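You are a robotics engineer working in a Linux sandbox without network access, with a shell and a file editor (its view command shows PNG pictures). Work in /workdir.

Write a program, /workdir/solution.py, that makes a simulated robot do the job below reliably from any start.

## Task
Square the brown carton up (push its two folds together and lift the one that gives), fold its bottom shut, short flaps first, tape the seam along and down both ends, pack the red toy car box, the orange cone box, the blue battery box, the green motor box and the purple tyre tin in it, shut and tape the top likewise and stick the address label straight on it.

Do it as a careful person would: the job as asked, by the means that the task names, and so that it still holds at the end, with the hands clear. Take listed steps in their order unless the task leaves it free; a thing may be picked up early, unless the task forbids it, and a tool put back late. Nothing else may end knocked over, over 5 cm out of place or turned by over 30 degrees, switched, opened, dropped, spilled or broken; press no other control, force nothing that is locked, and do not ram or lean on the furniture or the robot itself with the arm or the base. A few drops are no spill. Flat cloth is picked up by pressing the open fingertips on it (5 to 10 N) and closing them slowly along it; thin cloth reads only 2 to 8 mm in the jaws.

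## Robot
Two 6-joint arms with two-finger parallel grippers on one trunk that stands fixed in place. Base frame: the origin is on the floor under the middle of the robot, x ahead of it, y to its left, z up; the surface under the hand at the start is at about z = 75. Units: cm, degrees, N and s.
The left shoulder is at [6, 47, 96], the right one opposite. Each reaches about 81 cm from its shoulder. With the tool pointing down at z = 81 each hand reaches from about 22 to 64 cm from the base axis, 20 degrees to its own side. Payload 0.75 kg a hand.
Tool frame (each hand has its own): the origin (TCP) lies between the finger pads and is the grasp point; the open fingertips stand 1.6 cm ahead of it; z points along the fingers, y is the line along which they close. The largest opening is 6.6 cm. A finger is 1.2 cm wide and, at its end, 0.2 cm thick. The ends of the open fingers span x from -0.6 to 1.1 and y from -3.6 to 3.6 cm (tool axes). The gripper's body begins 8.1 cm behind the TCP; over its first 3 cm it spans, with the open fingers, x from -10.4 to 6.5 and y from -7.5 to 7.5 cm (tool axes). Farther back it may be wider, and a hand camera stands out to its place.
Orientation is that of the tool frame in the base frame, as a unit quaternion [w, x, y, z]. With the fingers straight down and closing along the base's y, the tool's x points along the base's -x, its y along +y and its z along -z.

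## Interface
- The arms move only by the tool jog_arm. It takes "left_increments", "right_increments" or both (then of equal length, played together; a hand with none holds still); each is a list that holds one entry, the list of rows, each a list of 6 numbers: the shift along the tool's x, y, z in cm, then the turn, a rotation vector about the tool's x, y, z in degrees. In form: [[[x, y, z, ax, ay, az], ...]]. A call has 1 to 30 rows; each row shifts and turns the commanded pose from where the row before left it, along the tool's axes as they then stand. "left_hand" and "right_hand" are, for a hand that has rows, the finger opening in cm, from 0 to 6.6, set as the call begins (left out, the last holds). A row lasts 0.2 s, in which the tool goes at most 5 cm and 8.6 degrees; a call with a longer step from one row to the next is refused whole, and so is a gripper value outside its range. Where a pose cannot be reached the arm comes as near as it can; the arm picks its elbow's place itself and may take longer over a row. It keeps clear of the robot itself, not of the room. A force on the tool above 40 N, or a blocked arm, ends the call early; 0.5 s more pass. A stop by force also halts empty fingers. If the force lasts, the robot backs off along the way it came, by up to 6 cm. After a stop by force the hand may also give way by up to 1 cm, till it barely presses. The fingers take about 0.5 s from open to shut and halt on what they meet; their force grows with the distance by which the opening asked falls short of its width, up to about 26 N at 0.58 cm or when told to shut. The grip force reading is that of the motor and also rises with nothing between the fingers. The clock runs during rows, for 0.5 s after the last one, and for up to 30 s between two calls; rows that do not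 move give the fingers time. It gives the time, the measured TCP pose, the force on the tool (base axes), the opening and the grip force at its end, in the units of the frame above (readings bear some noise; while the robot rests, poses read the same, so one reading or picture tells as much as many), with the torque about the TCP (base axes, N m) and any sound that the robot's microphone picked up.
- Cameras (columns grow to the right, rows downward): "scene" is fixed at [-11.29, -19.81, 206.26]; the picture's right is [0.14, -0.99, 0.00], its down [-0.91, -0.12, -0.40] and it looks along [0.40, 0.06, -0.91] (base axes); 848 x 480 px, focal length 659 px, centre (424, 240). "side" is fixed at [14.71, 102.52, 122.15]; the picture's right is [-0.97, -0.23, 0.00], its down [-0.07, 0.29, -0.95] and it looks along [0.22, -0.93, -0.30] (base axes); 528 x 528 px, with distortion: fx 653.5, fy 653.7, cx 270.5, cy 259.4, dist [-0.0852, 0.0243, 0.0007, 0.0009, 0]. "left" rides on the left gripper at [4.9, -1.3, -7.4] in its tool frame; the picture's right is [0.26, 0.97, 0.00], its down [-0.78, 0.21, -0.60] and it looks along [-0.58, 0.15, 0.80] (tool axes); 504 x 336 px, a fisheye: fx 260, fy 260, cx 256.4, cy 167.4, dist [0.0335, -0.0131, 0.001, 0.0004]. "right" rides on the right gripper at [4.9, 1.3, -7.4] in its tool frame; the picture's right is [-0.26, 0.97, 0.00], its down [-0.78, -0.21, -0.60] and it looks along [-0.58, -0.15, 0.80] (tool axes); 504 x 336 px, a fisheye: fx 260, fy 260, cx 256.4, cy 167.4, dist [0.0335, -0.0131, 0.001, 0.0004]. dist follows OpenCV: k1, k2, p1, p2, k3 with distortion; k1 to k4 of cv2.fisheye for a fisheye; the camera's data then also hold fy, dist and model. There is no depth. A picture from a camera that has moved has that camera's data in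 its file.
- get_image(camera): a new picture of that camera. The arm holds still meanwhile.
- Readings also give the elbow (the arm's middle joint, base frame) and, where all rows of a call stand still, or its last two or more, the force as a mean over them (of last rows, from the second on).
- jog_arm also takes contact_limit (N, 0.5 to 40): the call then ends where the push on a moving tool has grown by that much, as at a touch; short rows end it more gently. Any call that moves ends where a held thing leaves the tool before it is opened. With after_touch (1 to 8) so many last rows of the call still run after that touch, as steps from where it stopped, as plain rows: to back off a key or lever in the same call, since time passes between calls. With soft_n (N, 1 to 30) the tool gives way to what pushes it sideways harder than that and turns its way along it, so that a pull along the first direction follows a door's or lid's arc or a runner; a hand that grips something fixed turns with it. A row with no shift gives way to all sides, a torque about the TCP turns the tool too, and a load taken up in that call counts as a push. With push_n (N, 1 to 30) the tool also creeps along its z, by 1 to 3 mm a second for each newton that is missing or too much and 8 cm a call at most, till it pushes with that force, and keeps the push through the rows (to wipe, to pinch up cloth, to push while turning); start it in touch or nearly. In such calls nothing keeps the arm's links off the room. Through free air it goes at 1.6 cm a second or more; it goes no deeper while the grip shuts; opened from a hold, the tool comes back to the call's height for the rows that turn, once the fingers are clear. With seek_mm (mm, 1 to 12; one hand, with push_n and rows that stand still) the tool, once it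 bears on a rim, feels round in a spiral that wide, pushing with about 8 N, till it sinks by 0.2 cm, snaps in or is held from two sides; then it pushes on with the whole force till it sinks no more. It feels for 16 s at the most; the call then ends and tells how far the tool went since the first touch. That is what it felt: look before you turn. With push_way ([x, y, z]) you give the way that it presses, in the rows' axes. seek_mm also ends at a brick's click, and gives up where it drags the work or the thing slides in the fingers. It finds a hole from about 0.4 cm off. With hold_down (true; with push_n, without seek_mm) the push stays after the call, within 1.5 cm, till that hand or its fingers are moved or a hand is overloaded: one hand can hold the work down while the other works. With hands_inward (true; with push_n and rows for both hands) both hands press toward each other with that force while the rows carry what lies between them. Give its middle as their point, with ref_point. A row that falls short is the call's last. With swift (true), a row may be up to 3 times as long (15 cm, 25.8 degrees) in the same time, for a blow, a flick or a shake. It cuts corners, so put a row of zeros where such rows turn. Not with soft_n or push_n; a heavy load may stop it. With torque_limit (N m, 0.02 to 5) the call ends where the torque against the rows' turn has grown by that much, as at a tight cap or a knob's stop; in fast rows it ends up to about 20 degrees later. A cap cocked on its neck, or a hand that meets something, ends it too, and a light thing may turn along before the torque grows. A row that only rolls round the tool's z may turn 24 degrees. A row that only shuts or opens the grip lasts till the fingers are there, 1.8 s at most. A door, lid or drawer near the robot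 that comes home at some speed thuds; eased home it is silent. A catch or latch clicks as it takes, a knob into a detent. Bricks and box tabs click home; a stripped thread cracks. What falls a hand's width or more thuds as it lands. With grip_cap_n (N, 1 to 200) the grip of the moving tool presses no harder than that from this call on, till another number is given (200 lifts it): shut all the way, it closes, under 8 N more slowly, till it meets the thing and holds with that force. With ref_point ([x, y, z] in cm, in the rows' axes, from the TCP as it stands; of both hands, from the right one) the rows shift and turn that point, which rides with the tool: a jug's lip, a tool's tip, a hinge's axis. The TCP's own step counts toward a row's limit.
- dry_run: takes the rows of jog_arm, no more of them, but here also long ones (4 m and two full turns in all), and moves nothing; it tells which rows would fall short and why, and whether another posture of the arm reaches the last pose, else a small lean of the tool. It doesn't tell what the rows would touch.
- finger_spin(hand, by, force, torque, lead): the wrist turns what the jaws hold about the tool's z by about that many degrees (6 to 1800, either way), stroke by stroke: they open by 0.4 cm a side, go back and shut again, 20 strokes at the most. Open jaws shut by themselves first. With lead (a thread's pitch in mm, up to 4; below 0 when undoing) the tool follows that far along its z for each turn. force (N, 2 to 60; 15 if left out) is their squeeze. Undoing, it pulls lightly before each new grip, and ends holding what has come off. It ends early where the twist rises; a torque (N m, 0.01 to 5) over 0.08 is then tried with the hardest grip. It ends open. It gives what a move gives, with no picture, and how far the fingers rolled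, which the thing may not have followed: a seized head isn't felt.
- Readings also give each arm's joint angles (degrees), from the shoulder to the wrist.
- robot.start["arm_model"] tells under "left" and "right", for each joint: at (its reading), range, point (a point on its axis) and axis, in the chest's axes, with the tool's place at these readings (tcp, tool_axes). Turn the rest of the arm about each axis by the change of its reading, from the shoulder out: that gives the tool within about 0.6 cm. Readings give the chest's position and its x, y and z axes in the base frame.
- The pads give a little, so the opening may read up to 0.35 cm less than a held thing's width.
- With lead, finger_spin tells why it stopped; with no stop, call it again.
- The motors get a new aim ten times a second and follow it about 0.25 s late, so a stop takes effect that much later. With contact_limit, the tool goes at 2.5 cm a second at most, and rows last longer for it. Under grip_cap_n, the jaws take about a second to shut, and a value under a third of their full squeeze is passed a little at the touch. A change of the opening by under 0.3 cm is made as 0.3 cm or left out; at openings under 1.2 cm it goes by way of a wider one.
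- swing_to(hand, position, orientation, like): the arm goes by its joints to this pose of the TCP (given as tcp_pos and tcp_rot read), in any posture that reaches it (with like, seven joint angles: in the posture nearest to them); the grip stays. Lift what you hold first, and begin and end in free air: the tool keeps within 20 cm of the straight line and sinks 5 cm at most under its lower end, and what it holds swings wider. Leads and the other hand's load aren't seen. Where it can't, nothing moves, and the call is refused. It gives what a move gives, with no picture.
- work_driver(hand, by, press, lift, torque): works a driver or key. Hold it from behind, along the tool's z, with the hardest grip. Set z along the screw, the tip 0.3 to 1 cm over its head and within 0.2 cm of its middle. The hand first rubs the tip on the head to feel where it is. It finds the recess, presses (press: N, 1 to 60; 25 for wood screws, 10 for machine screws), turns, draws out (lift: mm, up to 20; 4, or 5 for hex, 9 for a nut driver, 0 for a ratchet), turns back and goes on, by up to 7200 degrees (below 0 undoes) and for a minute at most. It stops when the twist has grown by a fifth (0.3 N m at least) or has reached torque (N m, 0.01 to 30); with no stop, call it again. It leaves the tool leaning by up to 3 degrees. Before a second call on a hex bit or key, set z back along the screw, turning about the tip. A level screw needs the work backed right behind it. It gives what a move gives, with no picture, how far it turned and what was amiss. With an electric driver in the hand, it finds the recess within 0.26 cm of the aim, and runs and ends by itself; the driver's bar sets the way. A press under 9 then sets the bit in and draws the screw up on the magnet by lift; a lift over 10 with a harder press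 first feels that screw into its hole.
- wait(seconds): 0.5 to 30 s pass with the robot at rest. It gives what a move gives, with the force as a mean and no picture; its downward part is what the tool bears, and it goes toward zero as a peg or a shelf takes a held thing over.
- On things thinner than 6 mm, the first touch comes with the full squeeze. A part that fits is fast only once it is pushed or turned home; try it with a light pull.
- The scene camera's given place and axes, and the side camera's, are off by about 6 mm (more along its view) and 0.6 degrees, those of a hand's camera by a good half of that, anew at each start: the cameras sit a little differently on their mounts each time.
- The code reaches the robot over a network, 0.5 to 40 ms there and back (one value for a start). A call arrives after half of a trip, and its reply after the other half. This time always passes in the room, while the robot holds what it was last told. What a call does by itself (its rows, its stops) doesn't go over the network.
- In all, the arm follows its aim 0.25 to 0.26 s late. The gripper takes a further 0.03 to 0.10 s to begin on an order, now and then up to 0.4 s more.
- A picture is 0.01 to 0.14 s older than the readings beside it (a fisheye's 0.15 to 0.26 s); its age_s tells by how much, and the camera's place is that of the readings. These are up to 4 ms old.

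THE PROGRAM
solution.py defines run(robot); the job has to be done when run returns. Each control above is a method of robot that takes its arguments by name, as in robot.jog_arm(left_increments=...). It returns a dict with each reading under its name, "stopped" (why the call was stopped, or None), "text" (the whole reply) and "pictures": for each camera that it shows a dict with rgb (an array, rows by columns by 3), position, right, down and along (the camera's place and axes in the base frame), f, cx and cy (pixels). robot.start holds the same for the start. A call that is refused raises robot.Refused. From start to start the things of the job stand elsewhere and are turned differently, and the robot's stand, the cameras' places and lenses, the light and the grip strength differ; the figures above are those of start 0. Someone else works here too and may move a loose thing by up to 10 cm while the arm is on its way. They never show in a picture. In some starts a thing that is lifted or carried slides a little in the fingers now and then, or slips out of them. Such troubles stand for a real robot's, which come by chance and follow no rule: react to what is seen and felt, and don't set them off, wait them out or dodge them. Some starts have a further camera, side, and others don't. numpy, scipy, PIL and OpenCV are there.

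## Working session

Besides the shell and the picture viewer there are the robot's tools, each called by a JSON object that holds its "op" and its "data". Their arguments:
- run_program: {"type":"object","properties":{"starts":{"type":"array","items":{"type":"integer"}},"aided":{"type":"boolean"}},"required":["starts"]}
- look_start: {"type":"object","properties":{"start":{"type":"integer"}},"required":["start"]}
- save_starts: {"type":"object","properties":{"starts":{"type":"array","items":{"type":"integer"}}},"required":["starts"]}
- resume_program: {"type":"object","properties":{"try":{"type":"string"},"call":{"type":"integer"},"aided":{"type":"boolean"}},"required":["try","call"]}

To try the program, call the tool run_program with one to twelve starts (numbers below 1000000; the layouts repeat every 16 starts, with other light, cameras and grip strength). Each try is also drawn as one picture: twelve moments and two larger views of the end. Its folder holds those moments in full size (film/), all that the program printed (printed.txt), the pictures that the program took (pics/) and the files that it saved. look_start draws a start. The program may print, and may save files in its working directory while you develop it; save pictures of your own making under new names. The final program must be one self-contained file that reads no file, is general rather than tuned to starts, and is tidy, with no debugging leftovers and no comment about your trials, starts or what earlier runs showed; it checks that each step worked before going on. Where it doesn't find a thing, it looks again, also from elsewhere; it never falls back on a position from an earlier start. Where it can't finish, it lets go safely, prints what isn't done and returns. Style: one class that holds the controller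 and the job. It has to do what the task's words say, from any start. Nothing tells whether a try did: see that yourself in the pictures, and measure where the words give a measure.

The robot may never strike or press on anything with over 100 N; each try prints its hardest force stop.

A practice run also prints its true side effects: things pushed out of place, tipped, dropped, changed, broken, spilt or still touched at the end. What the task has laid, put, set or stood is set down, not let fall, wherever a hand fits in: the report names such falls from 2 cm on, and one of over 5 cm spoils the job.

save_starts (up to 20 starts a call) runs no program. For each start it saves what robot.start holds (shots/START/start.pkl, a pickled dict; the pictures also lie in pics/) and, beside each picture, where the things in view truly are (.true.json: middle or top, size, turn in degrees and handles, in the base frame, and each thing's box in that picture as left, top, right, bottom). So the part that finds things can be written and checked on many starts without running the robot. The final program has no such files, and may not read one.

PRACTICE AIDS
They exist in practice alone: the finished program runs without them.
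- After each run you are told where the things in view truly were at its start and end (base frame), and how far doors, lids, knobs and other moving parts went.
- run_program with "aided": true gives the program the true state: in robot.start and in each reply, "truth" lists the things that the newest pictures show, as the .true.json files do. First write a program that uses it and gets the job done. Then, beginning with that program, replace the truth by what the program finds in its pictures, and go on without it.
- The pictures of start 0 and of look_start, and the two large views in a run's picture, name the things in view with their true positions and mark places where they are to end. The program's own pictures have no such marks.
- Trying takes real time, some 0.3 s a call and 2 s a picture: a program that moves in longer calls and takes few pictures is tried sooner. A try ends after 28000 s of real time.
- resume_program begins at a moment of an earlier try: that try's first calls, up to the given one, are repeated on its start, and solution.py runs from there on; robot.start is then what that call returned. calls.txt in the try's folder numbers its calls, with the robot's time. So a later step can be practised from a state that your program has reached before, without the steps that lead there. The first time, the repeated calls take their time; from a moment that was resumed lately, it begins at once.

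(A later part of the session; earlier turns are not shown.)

```bash
cd /workdir && cat p/30_square.py p/33_carry.py p/35_flaps.py
```

```text
    # ------------------------------------------------------------ the carton's state

    def note(self, axes, upper, lower):
        """Takes the carton to stand with these axes, turned by its heading, and with its flaps at these angles."""
        self.attitude, self.upper, self.lower = axes, upper, lower
        self.looks['carton'] = 'brown', resting(panels(axes, upper, lower))

    def body(self, place=None, axes=None):
        """The pose of the carton's middle, as it is or as it would rest at a place with these axes."""
        middle, level = spot(self.place['carton'] if place is None else place)
        axes = self.attitude if axes is None else axes
        return middle - panels(axes, self.upper, self.lower)[..., 2].min() * Z, level @ axes

    def at(self, along, across, high):
        """The point so far along the carton's seam, across it and above its upper short flaps' hinges."""
        middle, axes = self.body()
        return middle + axes @ vec(along, across, RIM + high)

    def over_carton(self, place):
        """Whether a place lies within the upright carton's walls."""
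        middle, axes = self.body()
        return np.all(np.abs((spot(place)[0] - middle) @ axes)[:2] < (11.3, 7.8))

    def finger(self, point, axes, across=0.0):
        """The pose for a fingertip at such a point, with tool axes given in the carton's."""
        return tip_at(self.at(*point), self.body()[1] @ axes, across)

    def stand_back(self):
        """Takes the hands to where their cameras see the carton from its sides; gives all cameras' pictures."""
        target = spot(self.place['carton'])[0] + 8 * Z
        self.travel(**{hand: easiest(hand, [self.viewpoint(hand, target, pointing(-azimuth * SIDE[hand], dip), 40)
                                            for dip in (42, 55) for azimuth in (90, 105)]) for hand in SIDE},
                    left_hand=6.6, right_hand=6.6)
        return [self.look(name) for name in ('scene', *SIDE)]

    def find_carton(self):
        """Finds the opened carton from above and from its sides; gives the angle between its walls.

        After it has been carried, it may stand as was meant or have fallen back to how it stood before.
        """
        views = self.stand_back()
        if self.former:
            guises = (self.attitude, self.upper, self.lower), self.former
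            found = [match(views, ('brown', resting(panels(*guise))), self.place['carton'], 18, 85) for guise in guises]
            self.say('guises', *[np.append(*result[:2]) for result in found], cams=())
            best = int(found[1][1] > found[0][1])
            self.note(*guises[best])
            self.place['carton'], self.former = found[best][0], None
        views = self.seek('carton', views)
        figures, score, share = fit(views, 'brown', lambda at: within(at, resting(panels(self.attitude, self.upper, self.lower, at[3]))),
                                    np.append(self.place['carton'], 88), vec(0.4, 0.4, 2, 3))
        self.place['carton'] = figures[:3]
        self.say('square', figures, score, share, cams=())
        return figures[3]

    # ------------------------------------------------------------ squaring the carton

    def stop_pose(self, place, along, inward, high, lean=26):
        """The left hand's pose with its shut fingers at the flat carton's left fold."""
        return tip_at(within(place, (along, 19.2 - inward, high + 0.25)), turn(Z, place[2]) @ pointing(-90, 90 - lean, 180))

    def lift_pose(self, place, along, inward, high, lean=14):
        """The right hand's pose with the pad of its outer finger at the flat carton's right fold."""
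        return tip_at(within(place, (along, inward - 18.5, high)), turn(Z, place[2]) @ turn(X, lean) @ DOWN, -3.3)

    def make_room(self):
        """Slides the flat carton to where it lies straight and both its folds can be got at."""
        sheet = block((-12.7, -18.6, 0.5), (12.7, 18.6, 0.5))

        def merit(place):
            hands = [hand_points(self.stop_pose(place, -3, -1, 0.3), 0), hand_points(self.lift_pose(place, -3, -1.5, 0.3))]
            return (3 * min(self.room(np.vstack([within(place, sheet), *hands]), 'carton'), 2) - 0.3 * abs(place[2])
                    - 0.2 * abs(place[0] - near) - max(near - place[0], 0) - 0.1 * abs(place[1] + 17))

        near = max(42, self.place['table'][0] + 13)
        for _ in range(4):
            above = self.viewpoint('right', spot(self.place['tape gun'])[0] - 8 * X, pointing(45, 70), 40)
            self.travel(right=above)
            views = [self.look('scene'), self.look('right')]
            self.seek('tape gun', views)
            self.seek('carton', views)
            now = self.place['carton']
            best = max((vec(near + x, y, angle) for x in (0, 2) for y in range(-30, -5) for angle in (-8, 0, 8)), key=merit)
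            if merit(now) > merit(best) - 1.5:
                return
            press = [tip_at(within(place, (-2, -4, 1)), turn(Z, place[2]) @ DOWN) for place in np.linspace(now, best, 6)]
            self.travel(right=shifted(press[0], 2 * Z), right_hand=6.6)
            sink = -(self.touch('right', press[0]) + 1.0) * Z
            self.move(right=[shifted(pose, sink) for pose in press], step=0.8, angle=3, touching=['right'])
            self.move(right=shifted(press[-1], 5 * Z), step=1)

    def square_up(self):
        """Pushes the two folds together, lifts the right one and takes it over till the walls stand square."""
        for height in (0.8, 0.65, 0.95, 0.5, 0.8):
            self.make_room()
            if self.raise_fold(self.place['carton'], height):
                return
        raise RuntimeError('the carton does not open')

    def raise_fold(self, place, height):
        """One go at it, with the right fingertip so high against its fold; tells whether the carton gave."""
        def left(inward, high, lean=26):
            return self.stop_pose(place, -3, inward, high + level['left'], lean)

        def right(inward, high, lean=14):
            return self.lift_pose(place, -3, inward, high + level['right'], lean)

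        def follow(*angles):
            squeeze = np.interp(angles, (2, 10, 25, 45, 70, 90), (0.5, 2.1, 2.1, 1.2, 0.7, 0.3))
            self.move(left=[left(np.interp(a, (2, 10, 45, 90), (-0.3, 0.6, 0.3, -0.5)), np.interp(a, (60, 78), (-0.3, 3)),
                                 np.interp(a, (60, 82), (26, 36))) for a in angles],
                      right=[right(first + 15 * (1 - cos(a)) + more, height - 0.5 + 15 * sin(a) - np.interp(a, (25, 60), (0, 1.3)),
                                   np.interp(a, (30, 90), (14, 4))) for a, more in zip(angles, squeeze)],
                      step=0.7, touching=SIDE)

        def span():
            return np.linalg.norm(self.tip('left') - self.tip('right', -3.3))

        level = dict.fromkeys(SIDE, 0)
        self.travel(left=left(-1, 4), right=right(-1.5, 4), left_hand=0, right_hand=6.6)
        self.move(left=left(-1, 1.5), right=right(-1.5, 1.5), step=1)
        level['left'], level['right'] = -self.touch('left', left(-1, 0)), -self.touch('right', right(-1.5, 0))
        self.move(left=left(-0.8, 0), right=right(-1.5, height), step=0.5)
        self.move(left=left(-0.3, -0.3), right=right(-0.6, height), step=0.4, touching=SIDE)
        first = self.touch('right', right(-0.6, height), turn(Z, place[2]) @ Y, 3.5, needed=False) - 0.6
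        flat = span()
        self.say('at folds', level, first, flat)
        if first < 2:
            follow(*range(4, 17, 2))
            follow(*range(19, 38, 3))
            self.say('pushed', span() - flat)
        if first >= 2 or not 0.8 < flat - span() < 4.5 or self.lag('right') @ Y > -0.4:
            self.move(left=[left(-0.8, 0)] * 2 + [left(-1, 5)], right=[right(1, 2), right(-1.5, 2), right(-1.5, 5)], step=0.7)
            return False
        follow(*range(40, 62, 3))
        follow(*range(64, 92, 3))
        self.say('arc')
        top = vec(*self.tip('right', 3.3)[:2], TABLE + 15.75 + level['right'])
        self.move(right=pushing(tip_at(top, turn(Z, place[2]) @ turn(X, -4) @ DOWN, 3.3), (0, 3, -19)), angle=2)
        self.move(left=[left(-2, 5, 36), left(-6, 12, 36)], step=1.5)
        self.say('held')
        self.place['carton'] = vec(*within(place, (0, 7.6 + first, 0))[:2], place[2])
        self.note(LYING, OPEN, OPEN)
        return True

    def lock_square(self):
        """Folds in the left short flap, which keeps the walls square."""
        place = self.place['carton']

        def push(angle, out=0.5):
            point = (-4.65 - 5.5 * cos(angle) - out * sin(angle), 11.3 - 5.5 * sin(angle) + out * cos(angle), 8)
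            return tip_at(within(place, point), turn(Z, place[2]) @ pointing(-30, 20))

        self.travel(left=shifted(push(-20), 5 * Y + 4 * Z))
        self.move(left=push(-20))
        self.move(left=[pushing(push(angle), np.interp(angle, (0, 35), (0, 4)) * vec(sin(angle), -cos(angle), 0))
                        for angle in range(-10, 101, 10)], step=1)
        self.say('flap')
        self.move(left=[push(70), push(30, 1.5), shifted(push(-20), 3 * Y + 2 * Z), shifted(push(-20), 5 * Y + 7 * Z)], step=1.5)
        self.move(right=[shifted(self.aim['right'], up * Z) for up in (0, 1, 6)], step=1)
        self.note(LYING, (48, 0, 0, 0), OPEN)


    # ------------------------------------------------------------ moving the carton

    def tray_edge(self):
        return within(self.place['tray'], LOOKS['tray'][1][0])[:, 1].min()

    def bench(self):
        """The place at which both hands can work on the carton's upper end."""
        return vec(np.interp(self.place['table'][0], (15, 23, 31, 37), (36, 41, 41, 46)), min(-12, self.tray_edge() - 13.5), -5)

    def berth(self):
        """The place at which the carton is packed."""
        return vec(self.bench()[0] - 2, min(-19, self.tray_edge() - 27), 0)

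    def course(self, place, tip=0, yaw=0, lift=2.0):
        """The poses by which the carton goes to a place just above the table, tipped forward and turned on the way."""
        poses, start = [], self.place['carton']
        for t in np.linspace(0, 1, 13):
            axes = turn(Z, yaw * np.interp(t, (0.3, 1), (0, 1))) @ turn(Y, tip * np.interp(t, (0, 0.7), (0, 1))) @ self.attitude
            poses.append(shifted(self.body(start + t * (place - start), axes), lift * Z))
        self.place['carton'], self.former = place, (self.attitude, self.upper, self.lower)
        self.note(axes, self.upper, self.lower)
        return poses + [self.body()]

    def carry(self, along, slant, place, **way):
        """Takes the carton to a place by its upper right flap, gripped so far along it with the tool at this slant."""
        grasp = turn(Y, -slant) @ DOWN

        def on_flap(body, back=0.0):
            return body[0] + body[1] @ (vec(along, -7.7, 10.6) - back * grasp[:, 2]), body[1] @ grasp

        self.travel(right=shifted(on_flap(self.body(), 6), 1.5 * Z), right_hand=6.6)
        self.confirm('carton')
        self.move(right=[shifted(on_flap(self.body(), 1.5), 1.0 * Z), on_flap(self.body())], step=1.5)
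        self.grip('right', 0, touching=['right'], grip_cap_n=200)
        self.say('taken', self.opening('right'))
        require(0.12 < self.opening('right') < 0.8, 'the flap is not between the fingers')
        self.move(right=[on_flap(body) for body in self.course(place, **way)], step=1.5, angle=5, touching=['right'])
        self.say('carried', self.opening('right'))
        self.grip('right', 4)
        self.move(right=on_flap(self.body(), 6))
        self.find_carton()

    def upright(self):
        return self.attitude[2, 2] > 0.5

    def bring(self, place):
        """Takes the upright carton to a place, unless it is about there."""
        def there():
            return apart(self.place['carton'], place) < 4.5 and abs(self.place['carton'][2] - place[2]) < 13

        if not there():
            self.carry(0, 10, place, lift=0.2 if self.lower == SHUT else 2)
        require(there(), 'the carton has not come to its place')

    def stand_up(self):
        """Stands the lying carton on its far end, with its seam away from the robot."""
        if not self.upright():
            self.carry(1, 20, self.bench(), tip=90, yaw=-90)
        require(self.upright(), 'the carton has not stood up')

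    def tip_forward(self):
        """Takes the carton between both hands and sets it on its far wall."""
        def clasping(bodies, gap, force=0):
            return {hand: [pushing(tip_at(middle + axes @ vec(1.2 * side - 3.4, side * (7.85 + gap), 0.5),
                                          axes @ pointing(-90 * side, 0, -10 * side)), -side * force * axes[:, 1])
                           for middle, axes in bodies] for hand, side in SIDE.items()}

        self.travel(**{hand: shifted(poses[0], 4 * Z) for hand, poses in clasping([self.body()], 4).items()}, left_hand=6.6, right_hand=6.6)
        self.confirm('carton')
        self.move(**clasping([self.body()], 1.5), step=1.5)
        for gap in np.arange(0.6, -2.5, -0.4):
            self.move(**clasping([self.body()], gap), step=0.5, touching=SIDE)
            held = (self.lag('left') - self.lag('right'))[1]
            if held > 1:
                break
        require(held > 1, 'the carton is not between the hands')
        gap += held / 2
        self.move(**clasping([self.body()], gap, 7), step=0.5)
        self.say('clasped', gap, held)
        course = self.course(self.place['carton'] * (1, 1, 0), tip=90)
        leaving = clasping([self.body()], gap), clasping([self.body()], 4)
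        self.note(turn(Y, -90), OPEN, SHUT)
        self.move(**clasping(course, gap, 7), step=1, angle=4)
        self.say('tipped')
        self.move(**leaving[0], step=0.5, touching=SIDE)
        self.move(**leaving[1], step=1)
        self.find_carton()

    def turn_over(self):
        """Sets the carton on its far wall and then on its taped end, at the place for packing."""
        if self.upper == SHUT:
            self.tip_forward()
        if not self.upright():
            self.carry(2, -12, self.berth(), tip=90)
        require(self.upright() and self.lower == SHUT, 'the carton has not turned over')

    # ------------------------------------------------------------ folding an end shut

    def on_near_flap(self, angle, off=0.0):
        """The left hand's pose with its shut fingers on the near short flap at this angle, or so far off it."""
        radius, out = np.interp(angle, (30, 100), (5.2, 3.9)), 0.3 + off
        pose = self.finger((-11.3 + radius * sin(angle) - out * cos(angle), np.interp(angle, (80, 102), (-1, 1)),
                            radius * cos(angle) + out * sin(angle)), pointing(-25, 42, -60))
        force = 0 if off else np.interp(angle, (0, 35), (0, 4))
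        return pushing(pose, self.body()[1] @ (force * vec(cos(angle), 0, -sin(angle))))

    def on_far_flap(self, angle, radius=None, off=0.0):
        """The right hand's pose with the farther of its open fingers on the far short flap at this angle, or so far off it."""
        radius, lean = radius or np.interp(angle, (30, 95), (5.5, 6.6)), np.interp(angle, (20, 90), (28, 12))
        pose = self.finger((11.3 - radius * sin(angle) + (0.3 + off) * cos(angle), -1,
                            radius * cos(angle) + (0.2 + off) * sin(angle)), turn(X, lean) @ WEDGE, 3.3)
        force = 0 if off else np.interp(angle - self.upper[0], (0, 35, 105), (0, 26, 38)) / radius
        return pushing(pose, self.body()[1] @ (force * vec(-cos(angle), 0, -sin(angle))))

    def wedging(self, along, high, force=0):
        """The right hand's pose with its open fingers between the short flaps' edges."""
        return pushing(self.finger((along, -3.6, high), pointing(0, 86, 90)), -force * Z)

    def on_long_flap(self, hand, angle, force=0.0, up=0.0, along=None):
        """The pose with the flank of the shut fingers on the edge of the hand's long flap, bearing down on it."""
        side, level = SIDE[hand], self.body()[1]
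        axes = level @ pointing(-78 * side, np.interp(angle, (55, 85), (15, 26)), 180)
        edge = self.at(along or (-5.5 if hand == 'left' else 0), side * 7.7 * (1 - sin(angle)), 0.45 + 7.7 * cos(angle) + 0.17 * sin(angle) + up)
        return pushing((edge - axes @ vec(-1.2, 0, -0.4), axes), -force * Z)

    def crease(self, hand, first, last):
        """Folds the hand's long flap on between these angles."""
        self.move(**{hand: [self.on_long_flap(hand, angle, np.interp(angle, (35, 60, 85), (8.5, 6, 5.5)))
                            for angle in range(first, last + 1, 5)]}, step=0.7)
        self.say(f'{hand} {last}')
        require(self.lag(hand)[2] < (0.75 if last < 60 else 1.5), f'the {hand} flap is jammed')

    def let_go(self, hand):
        """Lets the hand's long flap come up gently, and leaves it."""
        self.move(**{hand: [self.on_long_flap(hand, angle, np.interp(angle, (45, 80), (0, 4))) for angle in range(80, 34, -5)]
                     + [self.on_long_flap(hand, 20, up=3), shifted(self.on_long_flap(hand, 0, up=6), 4 * SIDE[hand] * Y)]}, step=1.5)

    def fold_short_flaps(self):
        """Folds both short flaps in, and leaves the right hand's open fingers holding them down."""
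        near = [self.on_near_flap(min(angle + max(angle - 50, 0) / 3, 102)) for angle in range(-15, 106, 8)]
        far = [self.on_far_flap(angle) for angle in range(-15, 90, 8)]
        self.travel(left=self.on_near_flap(-25, 3), right=shifted(self.on_far_flap(max(self.upper[0] - 30, -15)), 4.5 * Z),
                    left_hand=0, right_hand=6.6)
        self.confirm('carton')
        if self.upper[0]:       # a creased far flap cannot bear against the near one; pressed down, it pins the carton
            self.move(left=near[0], right=[self.on_far_flap(angle, 3.8) for angle in range(20, 91, 10)], step=1)
            self.say('pinned')
            self.move(left=near, step=1)
            self.say('near')
            self.move(right=[self.on_far_flap(90, 3.8, 1.5), self.on_far_flap(80, 6.2, 2), self.on_far_flap(85, 6.2)], step=1)
        else:
            self.move(left=near, right=far, step=1)
        self.say('short flaps')
        self.note(UPRIGHT, (90, 90, 0, 0), self.lower)
        before = self.place['carton']
        self.find('carton', [self.look('scene')], 6, 10)
        self.note(UPRIGHT, (55, 55, 0, 0), self.lower)
        require(apart(before, self.place['carton']) < 2.8, 'the carton has slid away from the near flap')
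        self.move(right=[self.wedging(1.6, -0.4, 4), self.wedging(1.0, -1.8, 4)], step=0.7)
        self.say('far down')
        self.move(right=self.wedging(0, -3, 4), step=0.5)
        self.say('wedge')
        self.move(left=[self.on_near_flap(90, 1.5), self.on_near_flap(30, 5), self.on_near_flap(20, 9)], step=1.5)
        self.say('wedged')

    def fold_shut(self):
        """Folds the upper end's short flaps in and the left flap over them, which keeps them down; then the right flap."""
        if not self.upper[2]:
            self.bring(self.bench())
            self.fold_short_flaps()
            self.travel(left=self.on_long_flap('left', 0, up=3))
            self.move(left=self.on_long_flap('left', 0), step=1)
            self.crease('left', 0, 40)
            self.move(right=[self.wedging(0, -2), self.wedging(0, 11), shifted(self.wedging(0, 15), -7 * Y)], step=2)
            self.crease('left', 45, 85)
            self.note(UPRIGHT, (90, 90, 42, 0), self.lower)
            self.let_go('left')
            self.find_carton()
        self.travel(right=self.on_long_flap('right', 0, up=3), right_hand=0)
        self.confirm('carton')
        self.move(right=self.on_long_flap('right', 0), step=1)
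        self.crease('right', 0, 85)
        self.note(UPRIGHT, AJAR, self.lower)
        self.let_go('right')
        self.find_carton()

    def on_face(self, angle, off=0.0):
        """The right hand's pose with its shut fingertips on the creased right flap at this angle, or so far off it."""
        out, force = 0.65 + off, 0 if off else np.interp(angle, (40, 90), (0, 8))
        pose = self.finger((5.5, 5 * sin(angle) - out * cos(angle) - 7.7, 0.45 + 5 * cos(angle) + out * sin(angle)),
                           pointing(80, 55, 180))
        return pushing(pose, self.body()[1] @ (force * vec(0, cos(angle), -sin(angle))))

    def holding(self, along, across, high, force=0, dip=28):
        """The left hand's pose with its shut fingers laid over the long flaps."""
        return pushing(self.finger((along, across, 1.35 + high), pointing(-80, dip, 180)), -force * Z)

    def hold_shut(self):
        """Closes both long flaps, the right one ahead, and leaves the left hand pressing on their seam."""
        self.travel(left=self.on_long_flap('left', 20, up=3, along=-3), right=self.on_face(20, 3), left_hand=0, right_hand=0)
        self.confirm('carton')
        angles = range(30, 91, 5)
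        self.note(UPRIGHT, SHUT, self.lower)
        self.former = UPRIGHT, AJAR, self.lower
        self.move(left=[self.on_long_flap('left', angle, np.interp(angle, (35, 85), (0, 6)), along=-3) for angle in angles],
                  right=[self.on_face(min(30 + 1.3 * (angle - 30), 90)) for angle in angles], step=0.7)
        self.say('closed')
        self.move(left=[self.holding(-3, -2.4, 0, 8), self.holding(-3, -2.4, 0, 21)], step=0.5)
        self.move(right=[self.on_face(90, 0.5), self.on_face(90, 3), shifted(self.on_face(90, 7), -12 * Y)], step=2)
        self.say('held')
```

```bash
cd /workdir && cat p/45_pack.py p/50_label.py p/90_run.py p/95_dev.py
```

```text
    # ------------------------------------------------------------ packing

    def on_thing(self, name, place, dip, up=0.0, back=0.0, tilt=0.0):
        """The pose round a thing at this place, or so far above and behind; the hand points along the place's heading.

        With a tilt, hand and thing lean about one of the thing's lower edges.
        """
        (_, width, height), (middle, level) = GOODS[name], spot(place)
        edge, axes = -np.sign(tilt) * width / 2 * Y, level @ turn(X, tilt) @ pointing(0, dip)
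        point = edge + turn(X, tilt) @ (vec(3.3 - abs(SLOTS[name][1]), 0, height - 0.3) - edge)
        return middle + level @ point + up * Z - back * axes[:, 2], axes

    def ease(self, hand, name, place, dip):
        """How well the hand can come down round a thing at this place; negative where it cannot."""
        poses = [self.on_thing(name, place, dip, *off) for off in ((0, 0), (1, 10), (8, 0))]
        free = min(leeway(hand, pose) for pose in poses) - 10
        if free < -10:
            return -99
        points = np.vstack([hand_points(pose, min(GOODS[name][1] + 1.6, 6.6)) for pose in poses])
        return min(free, 12, 8 * self.room(points, name, 'tray'))

    def grasps(self, name, place, hands, dips):
        """Ways to take up a thing at this place, as ease, hand, place and dip, the best first."""
        length, width, _ = GOODS[name]
        places = [place + (0, 0, turned) for turned in range(0, 360, 30 if length == width else 180)]
        return sorted(((self.ease(hand, name, place, dip) - dip / 100, hand, place, dip)
                       for place in places for hand in hands for dip in dips), key=lambda grasp: -grasp[0])

    def holds(self, hand):
        return 2.3 < self.opening(hand) < 6.3

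    def pick(self, name, hands, dips):
        """Takes a thing up by its sides, in the best of these ways; gives the hand and its dip."""
        width, before = GOODS[name][1], vec(0, 0, 0)
        for _ in range(4):
            _, hand, place, dip = self.grasps(name, self.place[name], hands, dips)[0]
            self.travel(**{hand: self.on_thing(name, place, dip, 1, 10), hand + '_hand': 6.6})
            if apart(place, before) < 0.8:
                break
            before = place
            self.seek(name, [self.look(hand), self.look('scene')])
        self.move(**{hand: self.on_thing(name, place, dip, 0.5, 3.5), hand + '_hand': min(width + 1.8, 6.6)}, step=2)
        self.move(**{hand: self.on_thing(name, place, dip)}, step=1, touching=[hand])
        require(self.lag(hand)[2] < 1, f'the fingers do not get round the {name}')
        self.grip(hand, 0, touching=[hand], grip_cap_n=200)
        self.say('gripped', name, hand, dip, place, self.opening(hand))
        require(self.holds(hand), f'the {name} is not between the fingers')
        point, axes = self.on_thing(name, place, dip)
        self.load[hand] = (within(place, LOOKS[name][1][0]) - point) @ axes
        self.held[hand] = name, lambda: self.put_by(hand, name, dip)
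        del self.place[name]
        self.move(**{hand: self.on_thing(name, place, dip, 6)}, step=1.5)
        return hand, dip

    def put(self, hand, name, place, dip, start, over, tilt=0.0):
        """Feels down from a height over a place till the thing rests on what is there, lets it go and rises so high."""
        pose = self.on_thing(name, place, dip, start, tilt=tilt)
        self.move(**{hand: pose}, step=1.5)
        sunk = self.touch(hand, pose, most=start + 1.2, needed=False, firm=0.7)
        self.say('down', name, self.opening(hand), start - sunk)
        require(self.holds(hand), f'the {name} has slipped')
        self.grip(hand, min(self.opening(hand) + 1.2, 6.6), touching=[hand])
        self.load[hand], self.place[name] = np.zeros((0, 3)), place
        del self.held[hand]
        self.move(**{hand: [self.on_thing(name, place, dip, up, tilt=tilt) for up in (6, over)]}, step=2)

    def put_by(self, hand, name, dip):
        """Sets the thing down on the table, at a place from which the right hand can take it to the carton."""
        def merit(place):
            worst = min(8 * self.room(within(place, block((-4.5, -4, 0.5), (4.5, 4, 0.5))), 'platform'), self.ease(hand, name, place, dip))
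            if worst > 0:
                worst = min(worst, max(self.ease('right', name, place + (0, 0, turned), 61) for turned in (0, 180)))
            return min(worst, 9) - 0.1 * apart(place, middle)

        edge = self.place['table'][0]
        middle = vec(max(38, edge + 8), self.place['carton'][1] + 20)
        place = max((vec(*(middle + (x, y)), angle) for x in (-8, -4, 0, 4, 8) for y in (-4, -1, 2, 5) for angle in range(0, 360, 30)
                     if middle[0] + x > edge + 6), key=merit)
        self.say('relay', place, merit(place), cams=())
        self.travel(**{hand: self.on_thing(name, place, dip, 7)})
        self.put(hand, name, place, dip, 2, 7)

    def stow(self, name):
        """Takes a thing to its slot in the carton; the hand leans so that its body keeps clear of the end walls."""
        self.find_carton()
        self.bring(self.berth())
        self.park('left')
        self.pick(name, ['right'], [61])
        along, across = SLOTS[name]
        slot = vec(*self.at(along, across, 0)[:2], self.place['carton'][2] + 90 * np.sign(across))
        tilt = -6 * np.sign(along * across) * max(abs(along) - 2.8, 0)
        self.travel(right=self.on_thing(name, slot, 61, 20.5, tilt=tilt))
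        self.confirm('carton')
        self.put('right', name, slot, 61, 5, 20.5, tilt)
        self.travel(right=self.vantage('right', self.at(0, 0, -8), Z, 32), right_hand=6.6)
        self.seek(name, [self.look('right')], 8, 30)

    def pack(self, name):
        """Puts a thing in the carton with the right hand; where that cannot get at it, it is first set beside the carton."""
        self.park()
        overview = self.look('scene')
        overview['clear'] *= unhidden(overview, [within(self.place['tape gun'], points) for points in BULK['tape gun']])
        for other in GOODS.keys() & self.place.keys() - {name}:
            self.find(other, [overview])
        self.seek(name, [overview], 12, 90)
        if not self.over_carton(self.place[name]):
            if self.grasps(name, self.place[name], ['right'], [61])[0][0] < 3:
                hand, dip = self.pick(name, SIDE, (61, 75, 90))
                self.put_by(hand, name, dip)
            self.stow(name)
        require(self.over_carton(self.place[name]), f'the {name} is not in the carton')
        del self.place[name]

    # ------------------------------------------------------------ the label

    def pinching(self, place, along, high, dip, back=0.0):
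        """The left hand's pose, so far behind a point over a label's place, for a label that dips away from it."""
        axes = spot(place)[1] @ turn(Y, dip) @ pointing(-13, 0, 90)
        return tip_at(within(place, (along, 0, high)) - back * axes[:, 2], axes)

    def take_label(self):
        """Pinches the label's overhang and peels it off the feeder."""
        self.seek('label', [self.look('scene')])
        place = self.place['label']
        self.travel(left=shifted(self.pinching(place, -4.4, 7.9, 18, 6), 3 * Z), left_hand=3.2)
        self.move(left=[self.pinching(place, -4.4, 7.9, 18, back) for back in (4, 0)], step=1)
        self.grip('left', 0, touching=['left'], grip_cap_n=200)
        self.say('pinched', self.opening('left'))
        self.move(left=[self.pinching(place, along, high, dip) for along, high, dip in
                        ((-4.3, 9.4, 20), (-4, 12, 22), (-2.8, 16, 20), (-3.5, 19.5, 15))], step=0.7)

    def sight_label(self, place, along, high):
        """Where the label would come to lie that the hand holds over this place."""
        def model(at):
            return [within(at, [(along + x, y, high + z) for x, z in ends for y in (-3.8, 3.8)])
                    for ends in zip(curve(at[3]), curve(at[3])[1:])]

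        def curve(droop):
            dips = 15 + droop * vec(0, 0.6, 0.9, 1)
            return np.cumsum([(-1.3 * cos(15), 1.3 * sin(15)), *zip(2.85 * cos(dips), -2.85 * sin(dips))], axis=0)

        seen = self.look('scene')
        at, _, share = fit([seen], 'white', model, np.append(place, 25), vec(0.5, 0.5, 3, 5))
        self.say('label', at, at[:3] - place, share)
        require(share > 0.5, 'the label is not in the hand')
        return at[:3]

    def dabbing(self, place, along, across, up=0.0):
        """The right hand's pose with its fingertips pressing on the label at this place, or so far above."""
        pose = tip_at(within(place, (along, across, 10.8 + up)), spot(place)[1] @ pointing(85, 65, 180))
        return pushing(pose, (0 if up else -9) * Z)

    def lay_label(self):
        """Lays the label along the seam, its far end first, and presses it on before letting it go."""
        self.find('carton', [self.look('scene')])
        goal = vec(*self.at(0, 2.5, 0)[:2], self.place['carton'][2])
        self.move(left=self.pinching(goal, -3.4, 19.5, 15))
        place = 2 * goal - self.sight_label(goal, -3.4, 19.5)
        self.move(left=self.pinching(place, -3.4, 19.5, 15))
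        self.travel(right=self.dabbing(goal, 3, -14, 6), right_hand=1.8)
        self.move(left=[self.pinching(place, *where) for where in ((-3.4, 16, 15), (-3.7, 14.5, 15), (-4.1, 13, 15), (-4.2, 12.2, 18))],
                  step=0.5)
        self.say('laid', self.label_truth(), cams=())
        self.move(right=[self.dabbing(goal, 3.9, 0, 3), self.dabbing(goal, 3.9, 0, 0.5), self.dabbing(goal, 3.9, 0),
                         self.dabbing(goal, 3.9, 0, 1.5), self.dabbing(goal, 1, 0, 1.5), self.dabbing(goal, 1, 0)], step=1)
        self.say('pinned', self.label_truth(), cams=())
        self.move(left=[self.pinching(place, -4.2, 12.5, 18)] * 4, left_hand=1.3)
        self.say('opened', self.label_truth(), cams=())
        self.move(left=[self.pinching(place, -7, 12.5, 18), self.pinching(place, -9, 14, 18, 2)], step=0.5)
        self.say('left', self.label_truth(), cams=())
        self.move(right=self.dabbing(goal, 1, 0, 3), step=1)

    def label_on_carton(self):
        """The label's place on the carton's top, or None."""
        self.park()
        views = [self.look('scene')]
        self.find('carton', views)
        place, _, share = match(views, ('white', [slab(11.4, 7.6, 10.7, 10.9)]), self.place['carton'], 6, 35)
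        self.say('on carton', place, place - self.place['carton'], share, self.label_truth(), cams=())
        return place if share > 0.6 and self.over_carton(place) else None

    def stick_label(self):
        """Sticks the label on the carton's top and presses it down all over."""
        if self.label_on_carton() is None:
            self.take_label()
            self.lay_label()
        place = self.label_on_carton()
        require(place is not None, 'the label is not on the carton')
        self.travel(right=self.dabbing(place, 0, 0, 3), right_hand=1.8)
        for along, across in [(along, across) for along in (0, -3.9, 3.9) for across in (0, -2.6, 2.6)]:
            self.move(right=[self.dabbing(place, along, across, up) for up in (2.2, 0, 0, 0, 2.2)], step=1)
        place = self.label_on_carton()
        require(place is not None and abs(place[2] - self.place['carton'][2]) < 8, 'the label is not straight on the carton')

    # ------------------------------------------------------------ the job

    def steps(self):
        return [('finding the things', self.get_bearings), ('squaring the carton up', self.open_up),
                ('standing it up', self.stand_up), ('folding its bottom shut', self.fold_shut), ('taping its bottom', self.seal),
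                ('turning it over', self.turn_over),
                *[(f'packing the {name}', lambda name=name: self.pack(name)) for name in GOODS],
                ('folding its top shut', self.fold_top), ('taping its top', self.seal), ('sticking the label on', self.stick_label)]

    def open_up(self):
        if self.attitude is None:
            self.square_up()
            self.lock_square()
        require(self.find_carton() > 72, 'its walls do not stand square')

    def fold_top(self):
        self.find_carton()
        self.fold_shut()

    def withdraw(self):
        """Puts down what the hands still hold, notes where they lost the rest, and draws them back."""
        self.last = self.robot.wait(seconds=1)
        for hand in SIDE:
            point, axes = self.aim[hand] = self.pose(hand)
            self.rebase(hand)
            if hand in self.held and self.opening(hand) < 1:
                self.place[self.held.pop(hand)[0]] = (point + axes @ np.vstack([TIP, self.load[hand]]).mean(0)) * (1, 1, 0)
                self.load[hand], self.weight[hand], self.contact[hand] = np.zeros((0, 3)), [], TIP
            if hand not in self.held:
                self.grip(hand, min(self.opening(hand) + 1.5, 6.6))
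                away = point + (6 * Z if axes[2, 2] < -0.75 else 2 * Z - 4 * axes[:, 2]), axes
                if leeway(hand, away) > 6:
                    self.move(**{hand: away}, step=1.5)
        for hand in SIDE.keys() - self.held:
            self.park(hand)
        for _, put_down in list(self.held.values()):
            put_down()
        self.park()

    def recover(self):
        """After a mishap: frees the hands, and looks at how things now are."""
        self.withdraw()
        if self.gun_astray:
            self.right_gun()
        if self.attitude is not None:
            self.find_carton()

    def attempt(self, what, step):
        """Does a step, beginning anew after each mishap; tells whether it got done."""
        for again in range(5):
            try:
                if again:
                    self.recover()
                step()
                return True
            except (RuntimeError, self.robot.Refused) as error:
                print(f'While {what}: {error}')
        return False


import pickle, glob, os, time
np.set_printoptions(precision=1, suppress=True, linewidth=200)


import builtins
def print(*a, **k):
    if 'MOCK' in globals(): return builtins.print(*a, **k)
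    with open('log.txt', 'a') as f: builtins.print(*a, file=f)
    if not str(a[0]).startswith((' #', '==', '   ')) or 'LOUD' in globals(): builtins.print(*a)


class Counter:
    def __init__(s, robot): s.r = robot; s.n = 0; s.start = robot.start; s.Refused = getattr(robot, 'Refused', Exception); s.truth = {}
    def __getattr__(s, k):
        def f(**a):
            out = getattr(s.r, k)(**a); s.n += 1
            if k == 'get_image': s.truth.update({t['name']: dict(t, n=s.n) for t in out.get('truth', [])})
            elif out.get('stopped') and 'contact_limit' not in a: print('   STOP', s.n, out['stopped'][:60])
            if out.get('sound'): print('   SOUND', s.n, out['sound'])
            return out
        return f


class Dev(Packer):
    def told(s, since=0):
        T = {n: t for n, t in s.robot.truth.items() if t['n'] > since}; c = T.get('brown carton')
        return (f"C{c['centre']} {c.get('yaw')} t{c.get('tilt')} " if c else '') + ' '.join(sorted(f"{n.split()[2][0]}{n.split()[3][0]}={t['now']:.0f}" for n, t in T.items() if n.startswith('brown') and 'now' in t and abs(t['now']) > 1 and n[13:] not in ('back wall',)))
    def label_truth(s):
        if 'MOCK' in globals() or not VERBOSE: return ''
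        s.look('scene'); t = s.robot.truth.get('address label'); return f"{t['centre']} {t.get('yaw')} t{t.get('tilt')} {t.get('foot_top_z')}" if t else ''
    def gun_lies(s):
        t = s.robot.truth.get('red tape gun'); return f"G{t['centre']} {t.get('yaw')} t{t.get('tilt')} h{t.get('handles')}" if t else ''
    def gun_truth(s, n):
        t = s.robot.truth.get('red tape gun')
        if 'tape gun' in s.place or not t or t['n'] <= n or 'handles' not in t: return ''
        p, R = s.pose('right'); c = vec(*t['handles'][0]); w = vec(*t['centre']) - c; a = unit(np.cross(w, R[:, 1])); h = turn(a, -11.3) @ unit(w); b = np.cross(a, h)
        P = c + 23.3 * h - 2.7 * b; m, K = s.body(); ht = R.T @ h
        return f"roller{(P - m) @ K - RIM * Z} lean {np.degrees(np.arcsin(h @ K[:, :2]))} swing {heading((-ht[0], ht[2])):.1f} off{R.T @ (P - p) - s.contact['right']}"
    def say(s, *a, cams=('scene',)):
        if 'MOCK' in globals() or not VERBOSE: return
        n = s.robot.n
        for c in cams: s.log.append(('say', a[0], {k: v for k, v in s.look(c).items() if k != 'tint'}, {h: s.pose(h) for h in SIDE}, s.gains, dict(s.robot.truth)))
        print(f' #{n}', *[np.round(v, 2) if isinstance(v, (float, np.ndarray)) else {k: round(float(w), 2) for k, w in v.items()} if isinstance(v, dict) else v for v in a], *[f"{h[0]}{s.lag(h)}" for h in SIDE], s.told(n), s.gun_truth(n))
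    def keep(s, *a):
        if 'MOCK' not in globals(): s.log.append((*a, {}))
    def find(s, name, views, *a, **k):
        if 'MOCK' in globals(): return True
        before = s.place[name]; r = Packer.find(s, name, views, *a, **k)
        if s.index and (name not in GOODS or len(a) or len(views) > 1 or apart(before, s.place[name]) > 1):
            s.log.append((name, s.place[name], s.looks[name], [{k: v for k, v in p.items() if k != 'tint'} for p in views], s.gains, dict(s.robot.truth)))
            print(f' #{s.robot.n} found' if r else f' #{s.robot.n} NOT FOUND', name, s.place[name], f'{apart(before, s.place[name]):.1f}', s.told(s.robot.n - 6) if name == 'carton' else '')
        return r


def saved_state(start):
    best = []
    for folder in sorted(glob.glob('/workdir/runs/*/calls.txt'))[-40:]:
        times = {int(l.split()[0]): float(l.split()[1]) for l in open(folder) if l[0].isdigit()}
        for path in glob.glob(folder[:-9] + 'state_*.pkl'):
            n = int(path.split('_')[-1][:-4])
            if abs(times.get(n, -9) - start['t']) < 0.3:
                st = pickle.load(open(path, 'rb'))
                best.append((abs(times[n] - start['t']) + sum(np.linalg.norm(forward(h, np.delete(start[h + '_joint angles'], 2) + st['offset'][h])[0] - st['aim'][h][0]) for h in SIDE), path, n))
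    return min(best)[1:]


def run(robot):
    resumed = 'MOCK' not in globals() and ('arm_model' not in robot.start or robot.start.get('t', 1) > 0)
    d = Dev.__new__(Dev) if resumed else Dev(Counter(robot)); d.log = []; first = 0
    if 'MOCK' in globals(): robot.prepare(d); first = 1
    elif resumed:
        d.robot = Counter(robot); path, n = globals().get('STATE') or saved_state(robot.start); print('from', path[14:]); state = pickle.load(open(path, 'rb')); d.former = None; d.gun_astray = False; d.no_amber = True; d.__dict__.update(state); d.robot.n = n; d.last = d.robot.wait(seconds=0.5)
        first = globals().get('STEP', state['index'] + 1)
        if 'PATCH' in globals(): PATCH(d)
    try:
        for d.index, (what, step) in list(enumerate(d.steps()))[first:globals().get('LAST')]:
            if 'MOCK' in globals(): robot.stage = f'{d.index} {what[-14:]}'; step(); continue
            if not d.attempt(what, step): print('FAIL', what, d.robot.n); break
            pickle.dump({k: v for k, v in d.__dict__.items() if k not in ('robot', 'log', 'last')}, open(f'state_{d.robot.n}.pkl', 'wb')); print(f'== {d.index} {what} #{d.robot.n} t={d.last["t"]:.0f}')
        else: 'MOCK' in globals() or print('ALL DONE')
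    except RuntimeError as e: print('FAIL', what, d.robot.n, e)
    finally:
        if 'MOCK' not in globals(): pickle.dump(d.log, open('finds.pkl', 'wb'))
```

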